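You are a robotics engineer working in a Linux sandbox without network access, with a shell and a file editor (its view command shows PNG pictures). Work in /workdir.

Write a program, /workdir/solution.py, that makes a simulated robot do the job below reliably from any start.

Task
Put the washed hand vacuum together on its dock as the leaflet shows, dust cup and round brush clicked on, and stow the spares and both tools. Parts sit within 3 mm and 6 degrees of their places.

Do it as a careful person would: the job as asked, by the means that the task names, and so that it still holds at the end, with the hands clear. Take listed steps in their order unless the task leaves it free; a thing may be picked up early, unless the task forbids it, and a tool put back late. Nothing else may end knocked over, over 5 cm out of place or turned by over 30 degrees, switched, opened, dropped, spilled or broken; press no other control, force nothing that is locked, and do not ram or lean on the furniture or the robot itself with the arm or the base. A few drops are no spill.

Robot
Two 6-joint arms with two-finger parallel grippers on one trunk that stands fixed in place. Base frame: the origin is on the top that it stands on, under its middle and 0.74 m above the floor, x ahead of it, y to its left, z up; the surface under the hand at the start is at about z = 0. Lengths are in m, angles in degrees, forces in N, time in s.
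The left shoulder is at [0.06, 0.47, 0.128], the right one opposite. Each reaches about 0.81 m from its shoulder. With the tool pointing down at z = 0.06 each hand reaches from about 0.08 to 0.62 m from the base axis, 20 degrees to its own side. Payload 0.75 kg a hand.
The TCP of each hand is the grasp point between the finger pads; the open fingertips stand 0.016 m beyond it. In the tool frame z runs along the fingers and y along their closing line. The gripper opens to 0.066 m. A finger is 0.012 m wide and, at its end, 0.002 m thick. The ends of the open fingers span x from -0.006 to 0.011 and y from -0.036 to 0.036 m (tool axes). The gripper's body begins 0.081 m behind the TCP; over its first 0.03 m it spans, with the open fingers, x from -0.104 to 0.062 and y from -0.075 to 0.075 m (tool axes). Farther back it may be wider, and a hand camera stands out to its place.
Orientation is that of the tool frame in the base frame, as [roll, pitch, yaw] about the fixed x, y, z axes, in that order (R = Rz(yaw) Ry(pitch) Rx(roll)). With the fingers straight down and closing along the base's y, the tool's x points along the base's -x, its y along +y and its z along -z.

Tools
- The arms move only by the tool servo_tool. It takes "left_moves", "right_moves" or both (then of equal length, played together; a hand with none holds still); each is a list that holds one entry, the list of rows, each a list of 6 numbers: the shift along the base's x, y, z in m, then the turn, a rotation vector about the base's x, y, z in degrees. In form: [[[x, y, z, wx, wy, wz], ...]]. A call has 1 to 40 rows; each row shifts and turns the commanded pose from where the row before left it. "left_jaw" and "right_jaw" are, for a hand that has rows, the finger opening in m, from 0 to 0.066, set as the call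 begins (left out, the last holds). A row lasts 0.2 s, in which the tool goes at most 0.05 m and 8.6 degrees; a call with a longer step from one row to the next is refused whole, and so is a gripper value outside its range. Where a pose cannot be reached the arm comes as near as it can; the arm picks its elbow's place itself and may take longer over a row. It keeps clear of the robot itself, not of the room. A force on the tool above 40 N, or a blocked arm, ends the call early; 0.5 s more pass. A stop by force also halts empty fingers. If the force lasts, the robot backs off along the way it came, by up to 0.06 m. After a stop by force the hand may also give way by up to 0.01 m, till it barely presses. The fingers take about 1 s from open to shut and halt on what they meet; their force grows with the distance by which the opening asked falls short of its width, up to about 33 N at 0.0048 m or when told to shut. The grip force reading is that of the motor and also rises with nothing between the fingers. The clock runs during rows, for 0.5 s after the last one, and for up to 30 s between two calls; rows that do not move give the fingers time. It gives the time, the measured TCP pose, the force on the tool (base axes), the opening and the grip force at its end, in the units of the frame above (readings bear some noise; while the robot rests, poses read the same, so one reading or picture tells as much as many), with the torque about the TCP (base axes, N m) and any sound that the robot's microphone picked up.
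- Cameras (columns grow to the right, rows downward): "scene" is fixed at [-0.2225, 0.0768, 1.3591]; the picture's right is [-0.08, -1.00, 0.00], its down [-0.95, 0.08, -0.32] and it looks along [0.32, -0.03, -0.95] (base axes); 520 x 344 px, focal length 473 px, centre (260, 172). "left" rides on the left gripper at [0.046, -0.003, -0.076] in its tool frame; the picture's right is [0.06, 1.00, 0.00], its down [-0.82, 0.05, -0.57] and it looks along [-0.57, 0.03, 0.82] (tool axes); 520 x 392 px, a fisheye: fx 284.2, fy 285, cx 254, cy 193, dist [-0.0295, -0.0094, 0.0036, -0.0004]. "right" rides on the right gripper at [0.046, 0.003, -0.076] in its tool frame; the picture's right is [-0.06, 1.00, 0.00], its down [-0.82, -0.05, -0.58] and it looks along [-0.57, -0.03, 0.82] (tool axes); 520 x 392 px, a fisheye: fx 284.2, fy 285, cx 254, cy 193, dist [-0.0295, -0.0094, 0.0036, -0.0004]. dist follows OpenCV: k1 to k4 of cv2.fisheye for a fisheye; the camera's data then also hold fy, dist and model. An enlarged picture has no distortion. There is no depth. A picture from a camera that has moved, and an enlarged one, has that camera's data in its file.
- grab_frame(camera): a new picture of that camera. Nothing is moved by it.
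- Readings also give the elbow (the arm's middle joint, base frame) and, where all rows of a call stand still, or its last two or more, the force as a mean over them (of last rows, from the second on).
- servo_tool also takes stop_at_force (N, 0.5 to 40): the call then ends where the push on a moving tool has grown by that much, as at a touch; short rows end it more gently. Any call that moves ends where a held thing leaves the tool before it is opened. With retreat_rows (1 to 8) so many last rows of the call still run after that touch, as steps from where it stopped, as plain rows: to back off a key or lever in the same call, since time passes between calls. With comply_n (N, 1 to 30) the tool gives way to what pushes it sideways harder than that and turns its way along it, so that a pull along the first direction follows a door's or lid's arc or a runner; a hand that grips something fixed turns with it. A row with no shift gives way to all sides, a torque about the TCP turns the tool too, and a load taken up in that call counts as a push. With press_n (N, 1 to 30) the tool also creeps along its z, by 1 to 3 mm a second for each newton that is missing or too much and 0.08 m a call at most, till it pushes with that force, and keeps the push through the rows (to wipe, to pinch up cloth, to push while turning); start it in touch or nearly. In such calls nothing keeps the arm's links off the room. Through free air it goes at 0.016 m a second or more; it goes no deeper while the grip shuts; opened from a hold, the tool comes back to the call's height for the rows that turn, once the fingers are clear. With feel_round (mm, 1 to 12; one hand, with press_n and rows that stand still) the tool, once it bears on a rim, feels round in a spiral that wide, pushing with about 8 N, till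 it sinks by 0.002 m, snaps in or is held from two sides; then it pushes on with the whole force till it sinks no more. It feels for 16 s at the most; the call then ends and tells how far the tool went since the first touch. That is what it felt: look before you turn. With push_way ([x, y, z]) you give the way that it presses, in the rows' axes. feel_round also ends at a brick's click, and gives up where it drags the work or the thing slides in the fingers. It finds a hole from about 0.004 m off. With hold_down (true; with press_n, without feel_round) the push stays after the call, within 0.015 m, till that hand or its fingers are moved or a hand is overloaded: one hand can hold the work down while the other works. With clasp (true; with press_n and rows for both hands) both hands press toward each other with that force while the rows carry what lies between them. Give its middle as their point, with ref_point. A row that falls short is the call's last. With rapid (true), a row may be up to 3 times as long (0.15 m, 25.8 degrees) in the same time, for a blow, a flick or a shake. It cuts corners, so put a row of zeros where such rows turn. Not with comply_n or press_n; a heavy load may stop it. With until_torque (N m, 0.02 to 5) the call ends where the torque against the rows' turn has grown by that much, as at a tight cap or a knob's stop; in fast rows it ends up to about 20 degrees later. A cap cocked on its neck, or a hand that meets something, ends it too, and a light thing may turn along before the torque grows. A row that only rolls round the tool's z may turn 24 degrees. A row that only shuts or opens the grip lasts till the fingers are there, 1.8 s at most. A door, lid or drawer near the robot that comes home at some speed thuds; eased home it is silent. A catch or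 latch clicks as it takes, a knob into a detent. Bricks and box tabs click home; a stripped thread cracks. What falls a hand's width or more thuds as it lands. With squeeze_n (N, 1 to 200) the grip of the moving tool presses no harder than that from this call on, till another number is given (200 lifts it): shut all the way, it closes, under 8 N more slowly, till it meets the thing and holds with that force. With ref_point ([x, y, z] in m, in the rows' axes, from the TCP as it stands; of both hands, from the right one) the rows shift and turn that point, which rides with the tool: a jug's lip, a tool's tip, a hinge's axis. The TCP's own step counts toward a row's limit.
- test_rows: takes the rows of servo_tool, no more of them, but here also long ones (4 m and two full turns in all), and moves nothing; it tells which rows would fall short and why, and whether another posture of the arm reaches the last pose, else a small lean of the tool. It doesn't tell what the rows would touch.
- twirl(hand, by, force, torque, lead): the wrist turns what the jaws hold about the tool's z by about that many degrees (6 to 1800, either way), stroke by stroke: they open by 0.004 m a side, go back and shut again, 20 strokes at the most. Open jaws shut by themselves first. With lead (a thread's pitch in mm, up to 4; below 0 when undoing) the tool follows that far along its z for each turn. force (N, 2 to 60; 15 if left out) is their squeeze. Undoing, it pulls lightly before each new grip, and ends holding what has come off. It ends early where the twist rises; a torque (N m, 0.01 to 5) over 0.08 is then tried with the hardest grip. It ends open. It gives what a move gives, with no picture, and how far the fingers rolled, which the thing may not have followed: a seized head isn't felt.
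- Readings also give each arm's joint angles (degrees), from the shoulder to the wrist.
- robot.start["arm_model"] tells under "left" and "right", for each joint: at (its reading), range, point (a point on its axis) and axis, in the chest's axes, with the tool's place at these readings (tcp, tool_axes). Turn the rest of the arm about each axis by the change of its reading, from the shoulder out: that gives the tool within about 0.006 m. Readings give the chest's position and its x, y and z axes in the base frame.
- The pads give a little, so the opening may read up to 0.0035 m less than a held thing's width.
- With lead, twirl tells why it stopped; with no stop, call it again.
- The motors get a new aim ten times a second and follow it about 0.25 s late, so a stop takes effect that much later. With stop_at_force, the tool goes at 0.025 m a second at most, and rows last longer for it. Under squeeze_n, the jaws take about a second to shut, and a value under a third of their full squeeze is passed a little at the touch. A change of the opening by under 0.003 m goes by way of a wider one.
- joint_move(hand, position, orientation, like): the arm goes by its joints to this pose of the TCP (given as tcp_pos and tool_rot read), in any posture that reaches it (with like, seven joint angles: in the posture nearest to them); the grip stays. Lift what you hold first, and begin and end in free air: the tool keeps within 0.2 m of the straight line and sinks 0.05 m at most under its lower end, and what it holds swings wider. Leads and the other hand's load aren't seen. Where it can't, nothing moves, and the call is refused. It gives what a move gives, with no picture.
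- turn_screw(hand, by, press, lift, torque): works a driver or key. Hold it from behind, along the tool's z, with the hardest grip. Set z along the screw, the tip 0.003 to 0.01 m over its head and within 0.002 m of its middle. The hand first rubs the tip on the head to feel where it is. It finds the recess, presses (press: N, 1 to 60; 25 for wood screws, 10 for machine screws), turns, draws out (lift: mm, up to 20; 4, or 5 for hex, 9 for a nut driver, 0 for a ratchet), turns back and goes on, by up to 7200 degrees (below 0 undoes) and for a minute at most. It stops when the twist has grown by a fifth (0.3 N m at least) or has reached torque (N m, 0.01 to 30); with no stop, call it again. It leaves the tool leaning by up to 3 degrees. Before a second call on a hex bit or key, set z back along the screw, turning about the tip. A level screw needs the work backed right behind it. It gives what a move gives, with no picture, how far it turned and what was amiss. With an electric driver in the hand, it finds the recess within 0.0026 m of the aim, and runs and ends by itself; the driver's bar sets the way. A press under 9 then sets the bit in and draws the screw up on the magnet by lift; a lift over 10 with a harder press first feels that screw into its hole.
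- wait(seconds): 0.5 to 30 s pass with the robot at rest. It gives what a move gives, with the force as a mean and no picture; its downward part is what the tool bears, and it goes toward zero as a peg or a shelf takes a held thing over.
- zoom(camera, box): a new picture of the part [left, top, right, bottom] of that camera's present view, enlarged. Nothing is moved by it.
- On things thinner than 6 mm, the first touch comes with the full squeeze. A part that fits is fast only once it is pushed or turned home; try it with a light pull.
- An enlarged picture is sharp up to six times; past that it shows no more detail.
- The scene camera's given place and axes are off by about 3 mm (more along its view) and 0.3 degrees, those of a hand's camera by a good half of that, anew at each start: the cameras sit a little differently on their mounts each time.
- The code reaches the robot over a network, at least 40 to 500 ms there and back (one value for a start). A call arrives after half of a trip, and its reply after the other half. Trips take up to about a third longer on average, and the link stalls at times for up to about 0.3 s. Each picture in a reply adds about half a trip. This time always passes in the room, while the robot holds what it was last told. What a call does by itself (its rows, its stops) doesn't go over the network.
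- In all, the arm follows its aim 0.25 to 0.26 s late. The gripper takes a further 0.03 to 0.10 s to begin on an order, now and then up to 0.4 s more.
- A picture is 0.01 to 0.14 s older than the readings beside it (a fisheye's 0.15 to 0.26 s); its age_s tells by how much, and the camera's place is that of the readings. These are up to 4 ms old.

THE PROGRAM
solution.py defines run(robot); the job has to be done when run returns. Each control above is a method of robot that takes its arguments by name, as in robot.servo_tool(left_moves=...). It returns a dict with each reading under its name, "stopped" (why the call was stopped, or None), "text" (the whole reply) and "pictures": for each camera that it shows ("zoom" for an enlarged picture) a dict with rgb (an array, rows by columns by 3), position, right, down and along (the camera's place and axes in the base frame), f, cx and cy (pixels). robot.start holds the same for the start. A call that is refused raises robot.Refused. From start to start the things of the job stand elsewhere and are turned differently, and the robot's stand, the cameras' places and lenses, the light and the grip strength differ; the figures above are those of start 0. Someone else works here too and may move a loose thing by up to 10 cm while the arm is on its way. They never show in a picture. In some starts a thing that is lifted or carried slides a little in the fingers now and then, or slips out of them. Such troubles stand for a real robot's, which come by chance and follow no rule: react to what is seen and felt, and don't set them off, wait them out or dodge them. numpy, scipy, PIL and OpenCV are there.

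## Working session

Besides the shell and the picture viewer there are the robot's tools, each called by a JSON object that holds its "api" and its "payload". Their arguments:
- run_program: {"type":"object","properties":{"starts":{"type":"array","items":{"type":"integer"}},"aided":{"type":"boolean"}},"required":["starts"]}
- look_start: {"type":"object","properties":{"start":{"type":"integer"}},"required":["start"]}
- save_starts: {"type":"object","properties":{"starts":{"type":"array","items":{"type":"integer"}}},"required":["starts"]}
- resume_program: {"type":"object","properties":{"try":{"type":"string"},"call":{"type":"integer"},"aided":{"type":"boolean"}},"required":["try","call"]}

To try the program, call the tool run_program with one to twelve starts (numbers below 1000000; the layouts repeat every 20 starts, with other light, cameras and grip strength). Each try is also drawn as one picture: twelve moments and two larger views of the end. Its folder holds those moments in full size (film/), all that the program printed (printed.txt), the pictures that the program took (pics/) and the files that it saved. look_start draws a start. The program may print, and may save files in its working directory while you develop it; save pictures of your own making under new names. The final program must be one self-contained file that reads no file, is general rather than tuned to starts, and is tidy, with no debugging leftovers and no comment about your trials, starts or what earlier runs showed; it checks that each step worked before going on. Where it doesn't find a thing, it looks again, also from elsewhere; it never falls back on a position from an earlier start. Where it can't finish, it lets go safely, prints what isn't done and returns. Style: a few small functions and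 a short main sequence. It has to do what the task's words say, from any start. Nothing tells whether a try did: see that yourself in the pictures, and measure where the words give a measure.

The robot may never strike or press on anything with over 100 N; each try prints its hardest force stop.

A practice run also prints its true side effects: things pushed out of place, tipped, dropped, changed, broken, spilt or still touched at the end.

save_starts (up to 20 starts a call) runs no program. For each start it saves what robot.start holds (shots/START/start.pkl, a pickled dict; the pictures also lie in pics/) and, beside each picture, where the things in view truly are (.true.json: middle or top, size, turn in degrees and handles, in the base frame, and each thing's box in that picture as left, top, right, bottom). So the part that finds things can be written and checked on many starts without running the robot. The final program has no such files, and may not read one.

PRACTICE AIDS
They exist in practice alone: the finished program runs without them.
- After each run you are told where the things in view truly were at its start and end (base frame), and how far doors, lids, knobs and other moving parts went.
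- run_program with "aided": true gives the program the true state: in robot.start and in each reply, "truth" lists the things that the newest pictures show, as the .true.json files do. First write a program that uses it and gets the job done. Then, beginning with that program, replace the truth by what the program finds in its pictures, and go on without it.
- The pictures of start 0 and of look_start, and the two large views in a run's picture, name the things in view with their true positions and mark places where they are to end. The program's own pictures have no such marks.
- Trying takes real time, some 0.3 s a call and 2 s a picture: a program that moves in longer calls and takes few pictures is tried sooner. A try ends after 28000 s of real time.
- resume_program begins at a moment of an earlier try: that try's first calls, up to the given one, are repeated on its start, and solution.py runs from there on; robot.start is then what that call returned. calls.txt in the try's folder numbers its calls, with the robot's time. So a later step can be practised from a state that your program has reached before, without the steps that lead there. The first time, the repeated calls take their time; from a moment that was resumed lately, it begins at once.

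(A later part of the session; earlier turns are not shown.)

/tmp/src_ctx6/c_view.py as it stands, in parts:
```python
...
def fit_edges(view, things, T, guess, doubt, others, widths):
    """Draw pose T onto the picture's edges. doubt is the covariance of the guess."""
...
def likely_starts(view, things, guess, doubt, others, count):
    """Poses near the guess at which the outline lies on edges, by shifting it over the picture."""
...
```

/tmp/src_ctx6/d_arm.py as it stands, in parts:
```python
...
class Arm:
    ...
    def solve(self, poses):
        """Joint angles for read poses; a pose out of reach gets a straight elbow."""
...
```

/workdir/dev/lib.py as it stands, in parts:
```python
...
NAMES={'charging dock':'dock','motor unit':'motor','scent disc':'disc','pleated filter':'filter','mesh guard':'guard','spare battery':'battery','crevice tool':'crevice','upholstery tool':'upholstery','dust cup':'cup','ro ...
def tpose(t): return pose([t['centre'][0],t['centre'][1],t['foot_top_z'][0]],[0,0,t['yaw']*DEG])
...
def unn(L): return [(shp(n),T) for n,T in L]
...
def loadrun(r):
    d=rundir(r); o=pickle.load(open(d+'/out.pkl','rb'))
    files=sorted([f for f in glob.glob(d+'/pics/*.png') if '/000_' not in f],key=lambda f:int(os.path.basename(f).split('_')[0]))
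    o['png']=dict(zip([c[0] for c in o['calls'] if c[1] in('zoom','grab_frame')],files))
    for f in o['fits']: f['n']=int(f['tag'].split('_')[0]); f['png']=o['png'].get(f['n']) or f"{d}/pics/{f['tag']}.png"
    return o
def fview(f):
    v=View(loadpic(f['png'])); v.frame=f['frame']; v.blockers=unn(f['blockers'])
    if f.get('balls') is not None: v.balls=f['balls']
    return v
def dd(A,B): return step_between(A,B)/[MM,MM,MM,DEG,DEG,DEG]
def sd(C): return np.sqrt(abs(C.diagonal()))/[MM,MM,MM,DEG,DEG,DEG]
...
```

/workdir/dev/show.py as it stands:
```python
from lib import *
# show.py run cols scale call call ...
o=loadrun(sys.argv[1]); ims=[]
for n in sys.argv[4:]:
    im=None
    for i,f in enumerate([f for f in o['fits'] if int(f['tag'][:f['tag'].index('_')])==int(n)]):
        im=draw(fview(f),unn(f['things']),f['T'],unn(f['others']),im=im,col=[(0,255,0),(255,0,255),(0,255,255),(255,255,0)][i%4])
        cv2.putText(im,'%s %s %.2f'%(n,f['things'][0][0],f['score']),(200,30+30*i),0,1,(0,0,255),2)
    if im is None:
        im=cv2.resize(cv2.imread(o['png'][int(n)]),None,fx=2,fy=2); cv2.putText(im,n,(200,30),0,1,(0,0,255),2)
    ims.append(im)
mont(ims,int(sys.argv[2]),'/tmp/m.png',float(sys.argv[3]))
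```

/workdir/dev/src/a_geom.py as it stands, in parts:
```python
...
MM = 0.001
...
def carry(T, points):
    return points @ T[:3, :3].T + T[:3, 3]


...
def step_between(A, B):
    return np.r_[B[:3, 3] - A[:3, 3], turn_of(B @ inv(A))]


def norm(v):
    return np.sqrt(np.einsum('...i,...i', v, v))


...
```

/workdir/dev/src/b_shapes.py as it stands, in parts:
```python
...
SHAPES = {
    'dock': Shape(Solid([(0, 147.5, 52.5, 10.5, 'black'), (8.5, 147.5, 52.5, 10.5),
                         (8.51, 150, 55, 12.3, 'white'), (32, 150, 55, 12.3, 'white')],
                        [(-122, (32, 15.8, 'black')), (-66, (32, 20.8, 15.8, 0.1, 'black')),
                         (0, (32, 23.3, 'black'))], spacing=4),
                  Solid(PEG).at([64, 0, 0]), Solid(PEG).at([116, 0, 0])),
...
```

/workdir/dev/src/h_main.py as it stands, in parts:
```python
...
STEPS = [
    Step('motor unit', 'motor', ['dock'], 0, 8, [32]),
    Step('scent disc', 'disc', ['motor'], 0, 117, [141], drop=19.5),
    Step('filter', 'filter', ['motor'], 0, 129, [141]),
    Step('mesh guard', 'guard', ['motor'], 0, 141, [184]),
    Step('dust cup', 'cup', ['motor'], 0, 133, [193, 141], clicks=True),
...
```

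{"api": "run_program", "payload": {"starts": [140,141,142,143,144,145,146,147,148,149,150,154], "aided": true}}

```text
start 140: the program ran to its end; ended at 940 s after 604 calls; force stops 0; side effects: none; picture: runs/026_start140/film.png
truly, at the start (base frame, m): charging dock middle [0.348, 0.055, 0.026], turned -70.0 degrees; motor unit middle [0.271, 0.321, 0.067], turned -169.0 degrees; scent disc middle [0.177, 0.055, 0.006], turned 124.0 degrees; pleated filter middle [0.192, 0.304, 0.028], turned 110.0 degrees; mesh guard middle [0.512, -0.278, 0.026], turned 123.0 degrees; spare battery middle [0.135, -0.169, 0.031], turned -19.0 degrees; pleated filter middle [0.128, 0.228, 0.028], turned 161.0 degrees; crevice tool middle [0.308, -0.173, 0.058], turned 11.0 degrees; upholstery tool middle [0.463, -0.209, 0.03], turned -88.0 degrees; dust cup middle [0.098, 0.034, 0.053], turned -85.0 degrees; round dusting brush middle [0.221, -0.228, 0.028], turned -166.0 degrees; leaflet middle [0.583, 0.04, 0.133], turned -90.0 degrees
truly, at the end (base frame, m): charging dock middle [0.348, 0.055, 0.026], turned -70.0 degrees; motor unit middle [0.349, 0.055, 0.075], turned 161.0 degrees; pleated filter middle [0.308, 0.17, 0.036], turned 128.0 degrees; mesh guard middle [0.348, 0.056, 0.167], turned 129.0 degrees; spare battery middle [0.326, 0.117, 0.039], turned -70.0 degrees; crevice tool middle [0.368, -0.005, 0.09], turned 110.0 degrees; upholstery tool middle [0.387, -0.054, 0.062], turned -70.0 degrees; dust cup middle [0.349, 0.055, 0.186], turned -50.0 degrees; round dusting brush middle [0.349, 0.055, 0.247], turned 124.0 degrees
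The hand vacuum is together on its dock, and the spares and tools are stowed.
calls 604 sim 936 real 1460 cpu 99

start 141: the program ran to its end; ended at 833 s after 633 calls; force stops 0; side effects: none; picture: runs/026_start141/film.png
truly, at the start (base frame, m): charging dock middle [0.33, 0.05, 0.026], turned -86.0 degrees; motor unit middle [0.186, 0.061, 0.067], turned -115.0 degrees; scent disc middle [0.178, -0.065, 0.006], turned -32.0 degrees; pleated filter middle [0.139, 0.244, 0.028], turned 131.0 degrees; mesh guard middle [0.305, -0.256, 0.026], turned 91.0 degrees; spare battery middle [0.34, -0.167, 0.031], turned 76.0 degrees; pleated filter middle [0.308, 0.364, 0.028], turned -179.0 degrees; crevice tool middle [0.108, 0.022, 0.058], turned 103.0 degrees; upholstery tool middle [0.426, -0.334, 0.03], turned -113.0 degrees; dust cup middle [0.488, 0.221, 0.053], turned 102.0 degrees; round dusting brush middle [0.147, -0.207, 0.028], turned 42.0 degrees; leaflet middle [0.546, -0.066, 0.133], turned -83.0 degrees
truly, at the end (base frame, m): charging dock middle [0.33, 0.05, 0.026], turned -86.0 degrees; motor unit middle [0.33, 0.05, 0.075], turned -96.0 degrees; pleated filter middle [0.322, 0.171, 0.036], turned 166.0 degrees; mesh guard middle [0.329, 0.049, 0.167], turned 64.0 degrees; spare battery middle [0.326, 0.116, 0.039], turned 94.0 degrees; crevice tool middle [0.335, -0.013, 0.09], turned 94.0 degrees; upholstery tool middle [0.339, -0.065, 0.062], turned -86.0 degrees; dust cup middle [0.33, 0.05, 0.186], turned 96.0 degrees; round dusting brush middle [0.33, 0.05, 0.247], turned 75.0 degrees
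The hand vacuum is together on its dock, and the spares and tools are stowed.
calls 633 sim 831 real 1336 cpu 87

start 142: the program ran to its end; ended at 798 s after 554 calls; force stops 0; side effects: none; picture: runs/026_start142/film.png
truly, at the start (base frame, m): charging dock middle [0.352, 0.112, 0.026], turned -87.0 degrees; motor unit middle [0.218, 0.276, 0.067], turned 2.0 degrees; scent disc middle [0.378, -0.139, 0.006], turned 21.0 degrees; pleated filter middle [0.375, 0.309, 0.028], turned -118.0 degrees; mesh guard middle [0.225, 0.182, 0.026], turned 108.0 degrees; spare battery middle [0.241, 0.102, 0.031], turned 34.0 degrees; pleated filter middle [0.472, 0.191, 0.028], turned 76.0 degrees; crevice tool middle [0.129, -0.019, 0.058], turned -68.0 degrees; upholstery tool middle [0.253, -0.004, 0.03], turned 0.0 degrees; dust cup middle [0.503, 0.443, 0.053], turned 11.0 degrees; round dusting brush middle [0.454, -0.211, 0.028], turned -12.0 degrees; leaflet middle [0.618, 0.103, 0.133], turned -89.0 degrees
truly, at the end (base frame, m): charging dock middle [0.352, 0.112, 0.026], turned -87.0 degrees; motor unit middle [0.352, 0.111, 0.075], turned -1.0 degrees; pleated filter middle [0.347, 0.233, 0.036], turned -130.0 degrees; mesh guard middle [0.352, 0.111, 0.167], turned 116.0 degrees; spare battery middle [0.348, 0.177, 0.039], turned -87.0 degrees; crevice tool middle [0.356, 0.048, 0.09], turned -87.0 degrees; upholstery tool middle [0.358, -0.004, 0.062], turned 93.0 degrees; dust cup middle [0.352, 0.111, 0.186], turned -27.0 degrees; round dusting brush middle [0.352, 0.111, 0.247], turned 107.0 degrees
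The hand vacuum is together on its dock, and the spares and tools are stowed.
calls 554 sim 795 real 1240 cpu 71

start 143: the program ran to its end; ended at 696 s after 567 calls; force stops 0; side effects: none; picture: runs/026_start143/film.png
truly, at the start (base frame, m): charging dock middle [0.334, -0.06, 0.026], turned -90.0 degrees; motor unit middle [0.366, 0.159, 0.067], turned -124.0 degrees; scent disc middle [0.445, 0.13, 0.006], turned -98.0 degrees; pleated filter middle [0.225, 0.034, 0.028], turned 153.0 degrees; mesh guard middle [0.432, -0.283, 0.026], turned -143.0 degrees; spare battery middle [0.156, 0.049, 0.031], turned 25.0 degrees; pleated filter middle [0.35, 0.348, 0.028], turned -63.0 degrees; crevice tool middle [0.295, -0.368, 0.058], turned 112.0 degrees; upholstery tool middle [0.157, -0.255, 0.03], turned -141.0 degrees; dust cup middle [0.192, 0.203, 0.053], turned -158.0 degrees; round dusting brush middle [0.441, 0.012, 0.028], turned -174.0 degrees; leaflet middle [0.583, -0.06, 0.133], turned -90.0 degrees
truly, at the end (base frame, m): charging dock middle [0.334, -0.06, 0.026], turned -90.0 degrees; motor unit middle [0.333, -0.06, 0.075], turned -144.0 degrees; mesh guard middle [0.333, -0.061, 0.167], turned -100.0 degrees; spare battery middle [0.335, 0.005, 0.039], turned 90.0 degrees; pleated filter middle [0.335, 0.061, 0.036], turned -141.0 degrees; crevice tool middle [0.335, -0.124, 0.09], turned -90.0 degrees; upholstery tool middle [0.334, -0.176, 0.062], turned -90.0 degrees; dust cup middle [0.333, -0.06, 0.186], turned -175.0 degrees; round dusting brush middle [0.333, -0.06, 0.247], turned -161.0 degrees
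The hand vacuum is together on its dock, and the spares and tools are stowed.
calls 567 sim 695 real 1204 cpu 72

start 144: the program ran to its end; ended at 810 s after 587 calls; force stops 0; side effects: none; picture: runs/026_start144/film.png
truly, at the start (base frame, m): charging dock middle [0.353, 0.026, 0.026], turned 89.0 degrees; motor unit middle [0.199, 0.092, 0.067], turned 23.0 degrees; scent disc middle [0.148, 0.0, 0.006], turned 162.0 degrees; pleated filter middle [0.064, 0.219, 0.028], turned -149.0 degrees; mesh guard middle [0.221, 0.272, 0.026], turned 77.0 degrees; spare battery middle [0.32, -0.203, 0.031], turned 130.0 degrees; pleated filter middle [0.176, -0.13, 0.028], turned -96.0 degrees; crevice tool middle [0.418, -0.183, 0.058], turned -156.0 degrees; upholstery tool middle [0.221, -0.041, 0.03], turned 18.0 degrees; dust cup middle [0.336, 0.23, 0.053], turned -25.0 degrees; round dusting brush middle [0.347, -0.286, 0.028], turned -131.0 degrees; leaflet middle [0.564, 0.016, 0.133], turned -92.0 degrees
truly, at the end (base frame, m): charging dock middle [0.353, 0.026, 0.026], turned 89.0 degrees; motor unit middle [0.353, 0.026, 0.075], turned 32.0 degrees; pleated filter middle [0.351, -0.095, 0.036], turned 149.0 degrees; mesh guard middle [0.353, 0.025, 0.167], turned 6.0 degrees; spare battery middle [0.352, -0.039, 0.039], turned -91.0 degrees; crevice tool middle [0.355, 0.09, 0.09], turned -91.0 degrees; upholstery tool middle [0.355, 0.143, 0.062], turned -91.0 degrees; dust cup middle [0.353, 0.026, 0.186], turned -71.0 degrees; round dusting brush middle [0.353, 0.026, 0.247], turned 156.0 degrees
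The hand vacuum is together on its dock, and the spares and tools are stowed.
calls 587 sim 808 real 1384 cpu 91

start 145: the program ran to its end; ended at 814 s after 610 calls; force stops 0; side effects: none; picture: runs/026_start145/film.png
truly, at the start (base frame, m): charging dock middle [0.334, 0.04, 0.026], turned -90.0 degrees; motor unit middle [0.219, 0.308, 0.067], turned 1.0 degrees; scent disc middle [0.432, -0.059, 0.006], turned 61.0 degrees; pleated filter middle [0.158, 0.117, 0.028], turned 169.0 degrees; mesh guard middle [0.284, -0.18, 0.026], turned -130.0 degrees; spare battery middle [0.36, -0.157, 0.031], turned -7.0 degrees; pleated filter middle [0.223, 0.167, 0.028], turned 151.0 degrees; crevice tool middle [0.241, 0.004, 0.058], turned 6.0 degrees; upholstery tool middle [0.309, -0.256, 0.03], turned -5.0 degrees; dust cup middle [0.305, 0.326, 0.053], turned -70.0 degrees; round dusting brush middle [0.1, -0.037, 0.028], turned -96.0 degrees; leaflet middle [0.573, -0.004, 0.133], turned -88.0 degrees
truly, at the end (base frame, m): charging dock middle [0.334, 0.04, 0.026], turned -90.0 degrees; motor unit middle [0.334, 0.04, 0.075], turned -15.0 degrees; pleated filter middle [0.334, 0.161, 0.036], turned 151.0 degrees; mesh guard middle [0.333, 0.041, 0.167], turned -75.0 degrees; spare battery middle [0.334, 0.106, 0.039], turned 91.0 degrees; crevice tool middle [0.334, -0.023, 0.09], turned 91.0 degrees; upholstery tool middle [0.334, -0.076, 0.062], turned 90.0 degrees; dust cup middle [0.334, 0.04, 0.186], turned -127.0 degrees; round dusting brush middle [0.334, 0.04, 0.247], turned 120.0 degrees
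Setback: the brush is not where it was.
The hand vacuum is together on its dock, and the spares and tools are stowed.
calls 610 sim 811 real 1338 cpu 92

start 146: the program ran to its end; ended at 953 s after 629 calls; force stops 0; side effects: none; picture: runs/026_start146/film.png
truly, at the start (base frame, m): charging dock middle [0.385, 0.049, 0.026], turned -83.0 degrees; motor unit middle [0.411, 0.429, 0.067], turned -81.0 degrees; scent disc middle [0.217, 0.261, 0.006], turned -89.0 degrees; pleated filter middle [0.43, 0.316, 0.028], turned 50.0 degrees; mesh guard middle [0.253, 0.17, 0.026], turned -54.0 degrees; spare battery middle [0.199, 0.049, 0.031], turned 74.0 degrees; pleated filter middle [0.301, 0.314, 0.028], turned 4.0 degrees; crevice tool middle [0.221, -0.139, 0.058], turned 173.0 degrees; upholstery tool middle [0.307, -0.233, 0.03], turned -29.0 degrees; dust cup middle [0.16, 0.162, 0.053], turned 26.0 degrees; round dusting brush middle [0.244, -0.046, 0.028], turned 80.0 degrees; leaflet middle [0.576, 0.015, 0.133], turned -90.0 degrees
truly, at the end (base frame, m): charging dock middle [0.385, 0.049, 0.026], turned -83.0 degrees; motor unit middle [0.385, 0.049, 0.075], turned -133.0 degrees; mesh guard middle [0.385, 0.05, 0.167], turned -153.0 degrees; spare battery middle [0.378, 0.114, 0.039], turned 97.0 degrees; pleated filter middle [0.371, 0.17, 0.036], turned 1.0 degrees; crevice tool middle [0.392, -0.014, 0.09], turned -84.0 degrees; upholstery tool middle [0.398, -0.065, 0.062], turned -84.0 degrees; dust cup middle [0.385, 0.049, 0.186], turned 18.0 degrees; round dusting brush middle [0.385, 0.049, 0.247], turned 66.0 degrees
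Setback: the guard is not where it was.
The hand vacuum is together on its dock, and the spares and tools are stowed.
calls 629 sim 950 real 1497 cpu 105

start 147: the program ran to its end; ended at 837 s after 611 calls; force stops 0; side effects: none; picture: runs/026_start147/film.png
truly, at the start (base frame, m): charging dock middle [0.345, 0.02, 0.026], turned -91.0 degrees; motor unit middle [0.477, 0.181, 0.067], turned -154.0 degrees; scent disc middle [0.384, 0.269, 0.006], turned -24.0 degrees; pleated filter middle [0.264, 0.256, 0.028], turned -69.0 degrees; mesh guard middle [0.164, 0.089, 0.026], turned 160.0 degrees; spare battery middle [0.222, -0.334, 0.031], turned -35.0 degrees; pleated filter middle [0.173, -0.037, 0.028], turned 155.0 degrees; crevice tool middle [0.249, -0.027, 0.058], turned 89.0 degrees; upholstery tool middle [0.384, -0.18, 0.03], turned -13.0 degrees; dust cup middle [0.535, 0.331, 0.053], turned 59.0 degrees; round dusting brush middle [0.399, -0.27, 0.028], turned -89.0 degrees; leaflet middle [0.633, -0.01, 0.133], turned -90.0 degrees
truly, at the end (base frame, m): charging dock middle [0.345, 0.02, 0.026], turned -91.0 degrees; motor unit middle [0.346, 0.019, 0.075], turned 175.0 degrees; pleated filter middle [0.348, 0.141, 0.036], turned -35.0 degrees; mesh guard middle [0.346, 0.019, 0.167], turned -157.0 degrees; spare battery middle [0.346, 0.085, 0.039], turned -92.0 degrees; crevice tool middle [0.344, -0.044, 0.09], turned 89.0 degrees; upholstery tool middle [0.344, -0.096, 0.062], turned 88.0 degrees; dust cup middle [0.346, 0.019, 0.186], turned 25.0 degrees; round dusting brush middle [0.346, 0.019, 0.247], turned -164.0 degrees
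The hand vacuum is together on its dock, and the spares and tools are stowed.
calls 611 sim 834 real 1363 cpu 83

start 148: the program ran to its end; ended at 1095 s after 836 calls; force stops 0; side effects: none; picture: runs/026_start148/film.png
truly, at the start (base frame, m): charging dock middle [0.425, -0.053, 0.026], turned -90.0 degrees; motor unit middle [0.169, 0.091, 0.067], turned -46.0 degrees; scent disc middle [0.401, 0.264, 0.006], turned -60.0 degrees; pleated filter middle [0.557, 0.302, 0.028], turned -68.0 degrees; mesh guard middle [0.088, -0.127, 0.026], turned 123.0 degrees; spare battery middle [0.14, -0.278, 0.031], turned 20.0 degrees; pleated filter middle [0.29, 0.179, 0.028], turned -108.0 degrees; crevice tool middle [0.398, -0.362, 0.058], turned -92.0 degrees; upholstery tool middle [0.335, -0.385, 0.03], turned 73.0 degrees; dust cup middle [0.213, 0.2, 0.053], turned 114.0 degrees; round dusting brush middle [0.286, -0.119, 0.028], turned 48.0 degrees; leaflet middle [0.621, -0.036, 0.133], turned -87.0 degrees
truly, at the end (base frame, m): charging dock middle [0.425, -0.053, 0.026], turned -90.0 degrees; motor unit middle [0.425, -0.053, 0.075], turned -12.0 degrees; mesh guard middle [0.426, -0.053, 0.167], turned 111.0 degrees; spare battery middle [0.426, 0.012, 0.039], turned 90.0 degrees; pleated filter middle [0.426, 0.068, 0.036], turned -67.0 degrees; crevice tool middle [0.425, -0.116, 0.09], turned -90.0 degrees; upholstery tool middle [0.425, -0.168, 0.062], turned 89.0 degrees; dust cup middle [0.425, -0.053, 0.186], turned 85.0 degrees; round dusting brush middle [0.425, -0.053, 0.247], turned 88.0 degrees
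Setback: the motor does not go in.
The hand vacuum is together on its dock, and the spares and tools are stowed.
calls 836 sim 1093 real 1806 cpu 130

start 149: the program ran to its end; ended at 854 s after 590 calls; force stops 0; side effects: none; picture: runs/026_start149/film.png
truly, at the start (base frame, m): charging dock middle [0.239, 0.045, 0.026], turned 90.0 degrees; motor unit middle [0.308, 0.426, 0.067], turned 111.0 degrees; scent disc middle [0.15, 0.254, 0.006], turned -129.0 degrees; pleated filter middle [0.234, 0.331, 0.028], turned 14.0 degrees; mesh guard middle [0.088, 0.243, 0.026], turned 12.0 degrees; spare battery middle [0.116, 0.162, 0.031], turned 56.0 degrees; pleated filter middle [0.355, 0.244, 0.028], turned 124.0 degrees; crevice tool middle [0.356, -0.002, 0.058], turned -96.0 degrees; upholstery tool middle [0.088, 0.02, 0.03], turned 41.0 degrees; dust cup middle [0.006, 0.251, 0.053], turned -29.0 degrees; round dusting brush middle [0.298, -0.18, 0.028], turned 172.0 degrees; leaflet middle [0.52, 0.12, 0.133], turned -92.0 degrees
truly, at the end (base frame, m): charging dock middle [0.239, 0.045, 0.026], turned 90.0 degrees; motor unit middle [0.239, 0.045, 0.075], turned 50.0 degrees; pleated filter middle [0.24, -0.076, 0.036], turned -167.0 degrees; mesh guard middle [0.239, 0.045, 0.167], turned 90.0 degrees; spare battery middle [0.24, -0.02, 0.039], turned 91.0 degrees; crevice tool middle [0.239, 0.109, 0.09], turned -90.0 degrees; upholstery tool middle [0.239, 0.161, 0.062], turned 90.0 degrees; dust cup middle [0.239, 0.045, 0.186], turned 15.0 degrees; round dusting brush middle [0.239, 0.045, 0.247], turned -116.0 degrees
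The hand vacuum is together on its dock, and the spares and tools are stowed.
calls 590 sim 851 real 1369 cpu 89

start 150: the program ran to its end; ended at 1231 s after 709 calls; force stops 0; side effects: none; picture: runs/026_start150/film.png
truly, at the start (base frame, m): charging dock middle [0.317, 0.059, 0.026], turned -88.0 degrees; motor unit middle [0.316, 0.307, 0.067], turned -90.0 degrees; scent disc middle [0.126, 0.21, 0.006], turned -144.0 degrees; pleated filter middle [0.388, 0.257, 0.028], turned -63.0 degrees; mesh guard middle [0.178, 0.079, 0.026], turned 115.0 degrees; spare battery middle [0.186, -0.144, 0.031], turned -27.0 degrees; pleated filter middle [0.261, 0.395, 0.028], turned 31.0 degrees; crevice tool middle [0.173, -0.224, 0.058], turned 91.0 degrees; upholstery tool middle [0.135, -0.02, 0.03], turned -96.0 degrees; dust cup middle [0.409, 0.41, 0.053], turned 110.0 degrees; round dusting brush middle [0.28, -0.3, 0.028], turned 39.0 degrees; leaflet middle [0.56, 0.04, 0.133], turned -87.0 degrees
truly, at the end (base frame, m): charging dock middle [0.317, 0.059, 0.026], turned -88.0 degrees; motor unit middle [0.317, 0.059, 0.075], turned -123.0 degrees; mesh guard middle [0.317, 0.058, 0.167], turned 152.0 degrees; spare battery middle [0.316, 0.124, 0.039], turned -88.0 degrees; pleated filter middle [0.313, 0.181, 0.036], turned 4.0 degrees; crevice tool middle [0.319, -0.005, 0.09], turned 92.0 degrees; upholstery tool middle [0.321, -0.056, 0.062], turned -89.0 degrees; dust cup middle [0.317, 0.059, 0.186], turned 1.0 degrees; round dusting brush middle [0.317, 0.059, 0.247], turned -35.0 degrees
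Setback: the disc slipped out of the fingers.
Setback: the cup slipped out of the fingers.
The hand vacuum is together on its dock, and the spares and tools are stowed.
calls 709 sim 1224 real 1702 cpu 107

start 154: the program ran to its end; ended at 1117 s after 702 calls; force stops 0; side effects: none; picture: runs/026_start154/film.png
truly, at the start (base frame, m): charging dock middle [0.314, -0.01, 0.026], turned -89.0 degrees; motor unit middle [0.327, 0.21, 0.067], turned 145.0 degrees; scent disc middle [0.443, 0.295, 0.006], turned 169.0 degrees; pleated filter middle [0.184, 0.426, 0.028], turned -39.0 degrees; mesh guard middle [0.14, 0.048, 0.026], turned -107.0 degrees; spare battery middle [0.42, -0.042, 0.031], turned -46.0 degrees; pleated filter middle [0.114, 0.114, 0.028], turned -19.0 degrees; crevice tool middle [0.53, -0.233, 0.058], turned 13.0 degrees; upholstery tool middle [0.233, -0.255, 0.03], turned 0.0 degrees; dust cup middle [0.287, 0.332, 0.053], turned 130.0 degrees; round dusting brush middle [0.415, -0.19, 0.028], turned 93.0 degrees; leaflet middle [0.572, 0.029, 0.133], turned -92.0 degrees
truly, at the end (base frame, m): charging dock middle [0.314, -0.01, 0.026], turned -89.0 degrees; motor unit middle [0.314, -0.011, 0.075], turned 132.0 degrees; pleated filter middle [0.312, 0.112, 0.036], turned -125.0 degrees; mesh guard middle [0.315, -0.01, 0.167], turned -122.0 degrees; spare battery middle [0.313, 0.055, 0.039], turned -89.0 degrees; crevice tool middle [0.315, -0.073, 0.09], turned 92.0 degrees; upholstery tool middle [0.316, -0.125, 0.062], turned 91.0 degrees; dust cup middle [0.314, -0.01, 0.186], turned 86.0 degrees; round dusting brush middle [0.314, -0.01, 0.246], turned 73.0 degrees
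Setback: the filter is not seen at its seat.
The hand vacuum is together on its dock, and the spares and tools are stowed.
calls 702 sim 1112 real 1660 cpu 99
```

```bash
cd /workdir/dev; export OPENBLAS_NUM_THREADS=1; cp -r src /tmp/src_ctx8a; cat > verify.py <<'E'
from lib import *
for d in sorted(glob.glob('/workdir/runs/%03d_*'%int(sys.argv[1]))):
    o=pickle.load(open(d+'/out.pkl','rb')); best={}
    docks=[t for c in o['calls'] for t in c[3].get('truth') or [] if t['name']=='charging dock']; D=tpose(docks[-1])
    for c in o['calls']:
        for t in c[3].get('truth') or []:
            for s in STEPS:
                if NAMES.get(t['name'])==s.kind:
                    e=norm(carry(D,np.array([s.x*MM,0,s.home*MM])+SHAPES[s.kind].middle)-t['centre'])/MM
                    if s.kind!='filter' or e<15: best[s.name]=(e,t['tilt'],0 if SHAPES[s.kind].round else abs((t['yaw']-docks[-1]['yaw']+90)%180-90))
    snaps=sum('snap' in str(c[3].get('heard')) for c in o['calls']); thuds=sum('thud' in str(c[3].get('heard')) for c in o['calls'])
    print(d[-8:],' '.join('%.0f/%d/%d'%best.get(s.name,(99,9,9)) for s in STEPS),'snaps',snaps,'thuds',thuds,'dock moved %.0f'%(norm(np.array(docks[0]['centre'])-docks[-1]['centre'])/MM))
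E
python3 verify.py 26; ./lg 26:148 17 260 '=====|staged|lifted|over|lined|in\?|TROUBLE|SOUND' | cut -c1-150
```

```text
start140 1/0/0 1/0/0 1/0/0 1/0/0 1/0/0 1/0/0 1/0/0 2/0/0 2/0/0 1/0/0 snaps 2 thuds 0 dock moved 0
start141 0/0/0 3/1/0 1/0/0 1/0/0 1/0/0 1/0/0 1/0/0 1/0/0 1/0/0 1/0/0 snaps 2 thuds 0 dock moved 0
start142 1/0/0 0/0/0 1/0/0 1/0/0 1/0/0 1/0/0 1/0/0 2/0/0 1/0/0 0/0/0 snaps 2 thuds 0 dock moved 0
start143 1/0/0 1/0/0 1/0/0 1/0/0 1/0/0 1/0/0 1/0/0 1/0/0 1/0/0 0/0/0 snaps 2 thuds 0 dock moved 0
start144 1/0/0 1/0/0 1/0/0 1/0/0 1/0/0 1/0/0 1/0/0 1/0/0 1/0/0 1/0/0 snaps 2 thuds 0 dock moved 0
start145 0/0/0 1/0/0 1/0/0 1/0/0 1/0/0 1/0/0 0/0/1 1/0/0 1/0/1 0/0/0 snaps 2 thuds 0 dock moved 0
start146 0/0/0 0/0/0 1/0/0 1/0/0 1/0/0 1/0/0 1/0/0 1/0/0 1/0/1 2/0/1 snaps 2 thuds 0 dock moved 0
start147 2/0/0 0/0/0 1/0/0 1/0/0 2/0/0 2/0/0 1/0/1 1/0/0 0/0/0 1/0/1 snaps 2 thuds 0 dock moved 0
start148 0/0/0 1/0/0 1/0/0 1/0/0 1/0/0 1/0/0 1/0/0 1/0/0 1/0/0 1/0/1 snaps 2 thuds 0 dock moved 0
start149 0/0/0 1/0/0 1/0/0 0/0/0 1/0/0 1/0/0 1/0/1 1/0/0 0/0/0 0/0/0 snaps 2 thuds 0 dock moved 0
start150 0/0/0 1/0/0 1/0/0 1/0/0 1/0/0 1/0/0 2/0/0 1/0/0 1/0/0 1/0/1 snaps 2 thuds 1 dock moved 0
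start154 1/0/0 3/0/0 0/0/0 1/0/0 1/0/0 0/0/0 1/0/0 1/0/0 1/0/1 1/0/0 snaps 2 thuds 0 dock moved 0
18 ===== motor 0.26 right 0.05 20.00
32 lifted 53.00 [1.17 -1.5 0.2 0.3 0.2 -0.1] motor xyz [169, 90, 101] yaw -46.0 tilt 1 foot 34
44 over [3.87 -1.07 31.8 -2.1 -0.6 0.1] motor xyz [426, -68, 108] yaw -75.0 tilt 0 foot 41
48 over [-1.48 2.49 30.0 -0.5 0.2 -0.4] motor xyz [422, -68, 105] yaw -75.0 tilt 2 foot 38
52 over [-0.17 5.84 32.8 1.5 -0.0 0.0] motor xyz [424, -68, 107] yaw -74.0 tilt 2 foot 40
58 lined [-0.76 0.51 27.3 0.1 0.2 -0.0]
62 in? [0.29 3.19 23.6 -0.1 0.2 -0.3] [0.4 0.3 7.4] motor xyz [425, -70, 99] yaw -74.0 tilt 0 foot 32
66 over [1.55 3.34 32.1 2.1 -1.7 0.1] motor xyz [424, -73, 107] yaw -72.0 tilt 3 foot 38
70 over [0.67 1.45 30.7 -0.1 0.0 -0.0] motor xyz [425, -72, 105] yaw -72.0 tilt 0 foot 39
75 lined [-0.37 -0.23 25.7 -0.0 0.0 0.0]
79 in? [1.07 2.53 23.3 -0.0 0.0 0.7] [-0.1 0.2 5.4] motor xyz [425, -72, 99] yaw -72.0 tilt 0 foot 32
83 over [-0.13 2.74 34.5 0.3 0.0 0.0] motor xyz [424, -73, 109] yaw -72.0 tilt 1 foot 42
86 over [0.04 -0.11 30.5 -0.0 0.0 -0.4] motor xyz [425, -75, 105] yaw -72.0 tilt 0 foot 38
93 lined [0.28 -0.21 26.3 0.0 -0.1 -0.1]
97 in? [1.21 0.86 23.7 -0.3 0.2 0.3] [-0.1 -1.7 5.5] motor xyz [426, -73, 99] yaw -72.0 tilt 0 foot 32
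101 over [0.99 0.03 33.8 0.1 0.0 -0.1] motor xyz [426, -75, 108] yaw -72.0 tilt 0 foot 41
104 lined [-0.11 -0.3 26.65 0.1 0.1 0.2]
108 in? [1.48 0.72 23.6 -0.3 0.1 0.4] [4.5 3.2 12.2] motor xyz [426, -73, 99] yaw -72.0 tilt 0 foot 32
111 over [-0.09 1.8 32.63 0.0 -0.1 -0.1] motor xyz [424, -73, 107] yaw -72.0 tilt 0 foot 40
118 lined [0.34 -0.93 26.4 -0.1 -0.0 -0.2]
122 in? [1.27 1.42 23.7 -0.3 0.2 0.6] [1.4 1.4 9.5] motor xyz [426, -73, 99] yaw -72.0 tilt 0 foot 32
125 over [-0.87 0.89 31.7 -0.0 -0. 0.0] motor xyz [424, -74, 106] yaw -72.0 tilt 0 foot 39
130 lined [-0.05 -0.75 26.6 -0.1 -0.0 -0.1]
134 in? [1.06 0.98 24.2 -0.5 0.5 0.7] [0.4 -0.2 4.8] motor xyz [426, -73, 99] yaw -72.0 tilt 0 foot 32
137 over [0.25 0.92 32.4 -0.0 -0.1 -0.0] motor xyz [425, -74, 107] yaw -72.0 tilt 0 foot 40
145 lined [-0.42 -0.16 26.1 0.0 0.0 -0.1]
149 in? [1.27 1.44 23.8 -0.2 0.3 0.2] [0.9 1.1 8.4] motor xyz [426, -73, 99] yaw -72.0 tilt 0 foot 32
153 over [0.89 2.62 33.7 0.2 -0.0 0.4] motor xyz [426, -73, 108] yaw -72.0 tilt 1 foot 41
157 over [-0.61 0.13 30.9 -0.1 -0.1 -0.5] motor xyz [424, -75, 105] yaw -73.0 tilt 0 foot 38
163 lined [0.18 -0.49 23.9 0.1 0.0 0.0]
167 in? [1.53 0.77 23.9 -0.1 0.1 0.2] [2. 1.6 7.2] motor xyz [426, -74, 99] yaw -72.0 tilt 0 foot 32
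167 TROUBLE the motor does not go in
195 ===== motor 0.72 right 0.05 20.00
206 lifted 53.00 [-1.48 -1.4 -0.6 0.2 -0.2 -0.0] motor xyz [240, 5, 102] yaw -43.0 tilt 1 foot 35
216 over [0.41 -1.26 31.6 -0.5 0.0 -0.4] motor xyz [426, -55, 106] yaw -13.0 tilt 0 foot 39
218 lined [0.15 -0.11 25.7 0. -0.0 0.1]
228 in? [-0.05 -0.35 0.0 -0.3 -0.3 0.0] [6.2 4.7 13.6] motor xyz [425, -54, 75] yaw -12.0 tilt 0 foot 8
247 ===== disc 5.38 left 0.03 40.00
247 staged 2.89 left 0.03 0.0 [0.1 0. 0.]
259 lifted 22.00 [-1.28 -0. 0.0 -0.2 -0.4 -0.1] disc xyz [403, 264, 46] yaw -60.0 tilt 0 foot 40
```

```bash
cd /workdir/dev; n=$(grep TROUBLE ../runs/026_start154/log.txt | cut -d' ' -f1); ./lg 26:154 $((n-25)) $((n+1)) '' 'follow|appraise|check|place'
```

```text
480 ===== filter 3.56 left 0.03 10.00
481 way 6 30 0.00 0.32 
483 sight left filter 0.75 117 [1.19 2.3 0.3 0.0 -1.4 -0.1]
485 at [2.29 -1.67 34.5 0.1 0.1 0.0] filter xyz [184, 426, 28] yaw -39.0 tilt 0 foot 0
486 sight left filter 0.80 117 [1.25 -0.2 -0.2 -0.4 -1.0 0.0]
487 at [-0.72 0.64 12.4 -0.1 -0.1 -0.3] filter xyz [184, 426, 28] yaw -39.0 tilt 0 foot 0
488 sight left filter 0.61 117 [-0.65 0.3 0.8 -0.0 1.3 -0.4]
490 at [-1.02 0.08 0.2 0.1 0.0 0.1] filter xyz [184, 426, 28] yaw -39.0 tilt 0 foot 0
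491 sight left filter 0.69 117 [-0.49 -0.0 0.1 0.1 0.5 -0.0]
491 at [-1.06 0.2 0.12 0.0 -0.5 0.1] filter xyz [184, 426, 28] yaw -39.0 tilt 0 foot 0
492 closed 26.60 [0.38 0.1 0.1 -0.1 -0.7 0.1] [-3.9 0.5 0.4]
494 grip 0.63 95 [1.51 -0.3 -0.9 -0.5 -1.6 -0.2]
494 lifted 26.60 [-0.73 -0.0 0.9 -0.1 -0.9 0.4] filter xyz [186, 424, 68] yaw -39.0 tilt 0 foot 41
494 way 6 48 0.00 0.34 
496 sight left dock 0.65 155 [-1.34 3.2 2.8 -1.1 0.6 -0.4]
496 viewpoint (-30, 0, 0.04, 0) 0.80 0.80
496 way 6 54 0.00 0.76 
498 sight right dock 0.65 580 [1.41 -0.7 0.5 0.2 -0.7 0.3]
499 grip 0.93 82 [3.02 7.9 -0.8 7.8 -3.5 -0.5]
499 sight left dock 0.76 64 [0.61 -1.0 -1.0 0.2 -0.1 0.3]
500 sight right dock 0.81 100 [-0.34 0.3 0.2 -0.0 0.1 -0.1]
500 watch 0.29 125 [2.39 0.0 -1.1 -0.8 1.4 0.1] ray [0.7 0.5 -0.3]
501 sight right dock 0.82 100 [-0.41 -0.0 -0.0 -0.0 0. -0.0]
501 watch 0.28 127 [2.04 0.1 -1.1 0.1 2.1 0.3] ray [0.7 0.5 -0.3]
501 TROUBLE the filter is not seen at its seat
501 way 9 54 0.00 0.76 
502 way 8 40 0.00 0.52 
```

```bash
cd /workdir/dev; export OPENBLAS_NUM_THREADS=1; ./lg 26:148 32 52 '' 'follow|appraise|check|place| way'; python3 show.py 26:148 3 0.5 34 36 37 38 43 44; cp /tmp/m.png /tmp/m1.png; python3 show.py 26:154 3 0.5 498 499 500
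```

```text
32 grip 0.76 307 [0.25 -0.3 -0.3 -0.1 -0.2 0.0]
32 lifted 53.00 [1.17 -1.5 0.2 0.3 0.2 -0.1] motor xyz [169, 90, 101] yaw -46.0 tilt 1 foot 34
34 sight right dock 0.96 118 [-1.43 0.0 1.1 0.0 -0. 0.4]
34 viewpoint (15, -10, 0, 15) 0.70 0.70
36 sight left dock 0.43 468 [-16.42 -25.0 1.2 1.1 -1.3 -3.2]
37 grip 0.71 307 [-0.42 0.0 0.1 -0.0 0.0 0.5]
37 sight right dock 0.93 119 [-0.16 0.0 0.0 -0.0 -0.0 -0.0]
38 sight left dock 0.42 289 [0.54 -0.2 -0.2 0.0 -0.1 -0.0]
38 watch 0.07 108 [1.01 1.2 -1.4 -0.6 0.3 0.1] ray [0.6 -0.7 -0.1]
39 sight left dock 0.41 289 [0.13 -0.1 0.0 0. -0.0 -0.0]
39 watch 0.37 101 [0.32 20.8 -1.3 0.2 0.6 0.0] ray [0.6 -0.7 -0.1]
43 grip 0.70 308 [-0.21 0.1 -0.1 0.0 0.0 0.0]
43 sight right dock 0.65 114 [-0.6 9.43 0.9 1.6 0.8 0.1]
44 sight left dock 0.39 195 [-0.04 -0.2 0.1 -0.0 -0.0 -0.0]
44 watch 0.48 95 [2.62 9.9 0.9 -1. -0.9 -0.0] ray [0.6 -0.7 -0.2]
44 over [3.87 -1.07 31.8 -2.1 -0.6 0.1] motor xyz [426, -68, 108] yaw -75.0 tilt 0 foot 41
47 grip 0.70 309 [0.31 -0. 0.1 -0.0 0.0 -0.6]
47 sight right dock 0.58 105 [3.06 2.8 1.0 0.3 0.0 0.2]
48 sight left dock 0.41 194 [0.1 -0.01 -0.1 -0.0 -0.0 -0.0]
48 watch 0.51 93 [1.85 6.8 2.5 0.9 0.0 0.0] ray [0.6 -0.7 -0.2]
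48 over [-1.48 2.49 30.0 -0.5 0.2 -0.4] motor xyz [422, -68, 105] yaw -75.0 tilt 2 foot 38
51 grip 0.70 308 [-0.1 0.02 -0.1 0. -0.0 0.1]
51 sight right dock 0.55 118 [2.19 -0.8 -0.1 -0.8 -0.2 0.4]
52 sight left dock 0.39 216 [-0.1 0.12 0.0 0.0 -0.0 0.]
52 watch 0.52 98 [0.58 4.6 1.2 0.7 -0.0 0.5] ray [0.6 -0.6 -0.2]
52 over [-0.17 5.84 32.8 1.5 -0.0 0.0] motor xyz [424, -68, 107] yaw -74.0 tilt 2 foot 40
```

View /tmp/m1.png

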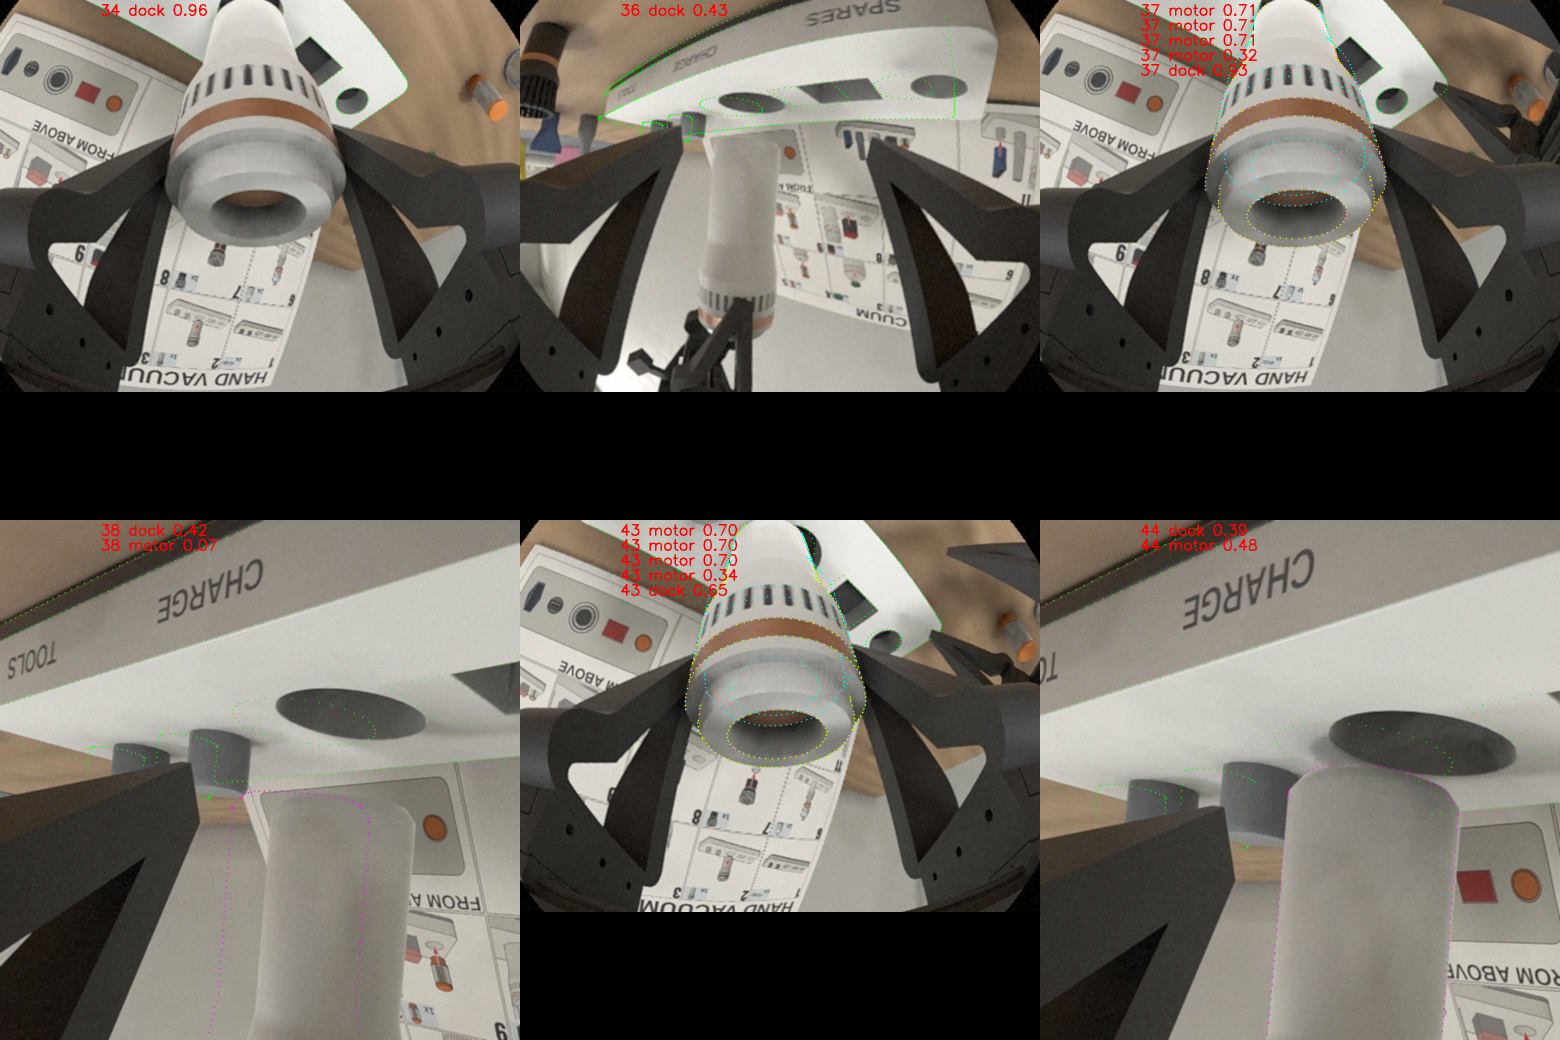

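View /tmp/m.png

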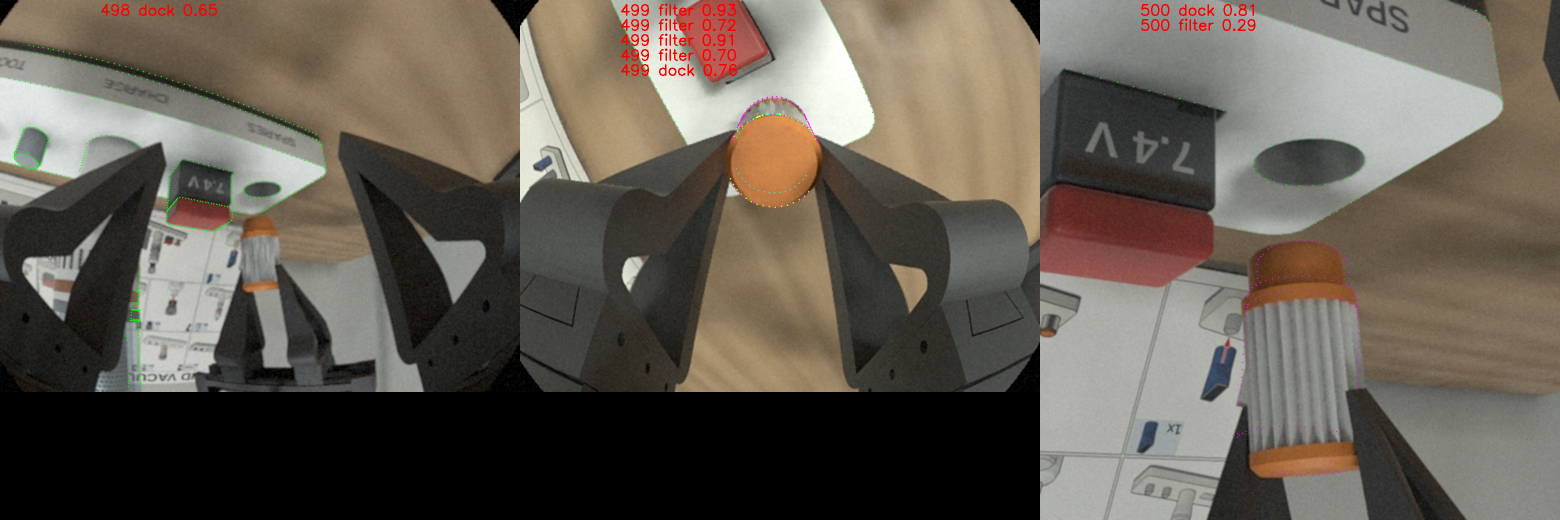

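```bash
cd /workdir/dev; export OPENBLAS_NUM_THREADS=1; cat > /tmp/t.py <<'E'
from lib import *
np.set_printoptions(precision=1,suppress=True)
import time
tot=0;t0=time.time()
for d in sorted(glob.glob('/workdir/runs/026*')+glob.glob('/workdir/runs/021*'))[PART::2]:
    r=d.split('/')[-1][:3]+':'+d.split('start')[1]; o=loadrun(r)
    for f in o['fits']:
        if f['k'] or f['score']>0.6 or f['things'][0][0] is None or f['n']==0 or sd(f['doubt'])[:3].max()<3.5: continue
        v=fview(f); th,ot=unn(f['things']),unn(f['others']); guess,doubt=f['guess'],f['doubt']
        if v.fisheye is not None and norm((guess-v.frame)[:3,3]+guess[:3,2]*th[0][0].height)<0.105 and len(th)==1 and f['things'][0][0]!='dock': continue
        tot+=1
        def merit(T,s):
            off=step_between(guess,T); return s-0.004*off@np.linalg.solve(doubt,off)
        fits=[fit_edges(v,th,T,guess,doubt,ot,(4,2,1.2,0.8)) for T in likely_starts(v,th,f['T'],doubt,ot,3)]
        b=max(fits,key=lambda x:merit(x.T,x.score))
        if merit(b.T,b.score)>merit(f['T'],f['score'])+0.03: print(r,f['n'],f['things'][0][0],'%.2f -> %.2f'%(f['score'],b.score),dd(f['T'],b.T),sd(doubt))
print(tot,time.time()-t0)
E
for p in 0 1; do (sed "s/PART/$p/" /tmp/t.py | timeout 550 python3 - ) & done; wait
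```

```text
021:42 558 upholstery 0.40 -> 0.69 [ 0.2 -6.2 17.2 -2.7 -0.4 -0.3] [2.1 5.7 3.  5.  2.  2. ]
021:52 593 upholstery 0.34 -> 0.66 [-0.8  1.7 13.6  0.2  1.3  1.4] [2.1 5.7 3.  5.  2.  2. ]
026:143 540 upholstery 0.35 -> 0.89 [-0.2 -1.  16.6  1.1  0.2  0.2] [2.1 5.6 3.  5.  2.  2. ]
026:145 581 upholstery 0.34 -> 0.90 [ 0.1 -2.  16.3 -0.4 -0.5 -0.7] [2.1 5.7 3.  5.  2.  2. ]
026:145 595 upholstery 0.34 -> 0.87 [-0.4 -1.8 16.7  0.4  0.5  0.5] [2.1 5.7 3.  5.  2.  2. ]
120 32.79911231994629
021:44 592 upholstery 0.39 -> 0.57 [-0.  -0.8 10.3  1.3  0.   0.1] [2.1 5.7 3.  5.  2.  2. ]
021:57 657 upholstery 0.39 -> 0.89 [-0.2 -1.8  4.9  0.5 -0.2 -0.3] [2.2 5.9 3.  5.  2.  2. ]
026:148 36 dock 0.43 -> 0.76 [ 1.4 19.8  0.3 -0.1 -0.1 -0.1] [14.7 13.   8.5  2.2  2.9  3.6]
026:150 107 dock 0.52 -> 0.73 [ 0.3  0.2  5.6  0.9  0.3 -0. ] [12.1  7.7  9.5  1.4  1.2  2.4]
142 41.53734087944031
```

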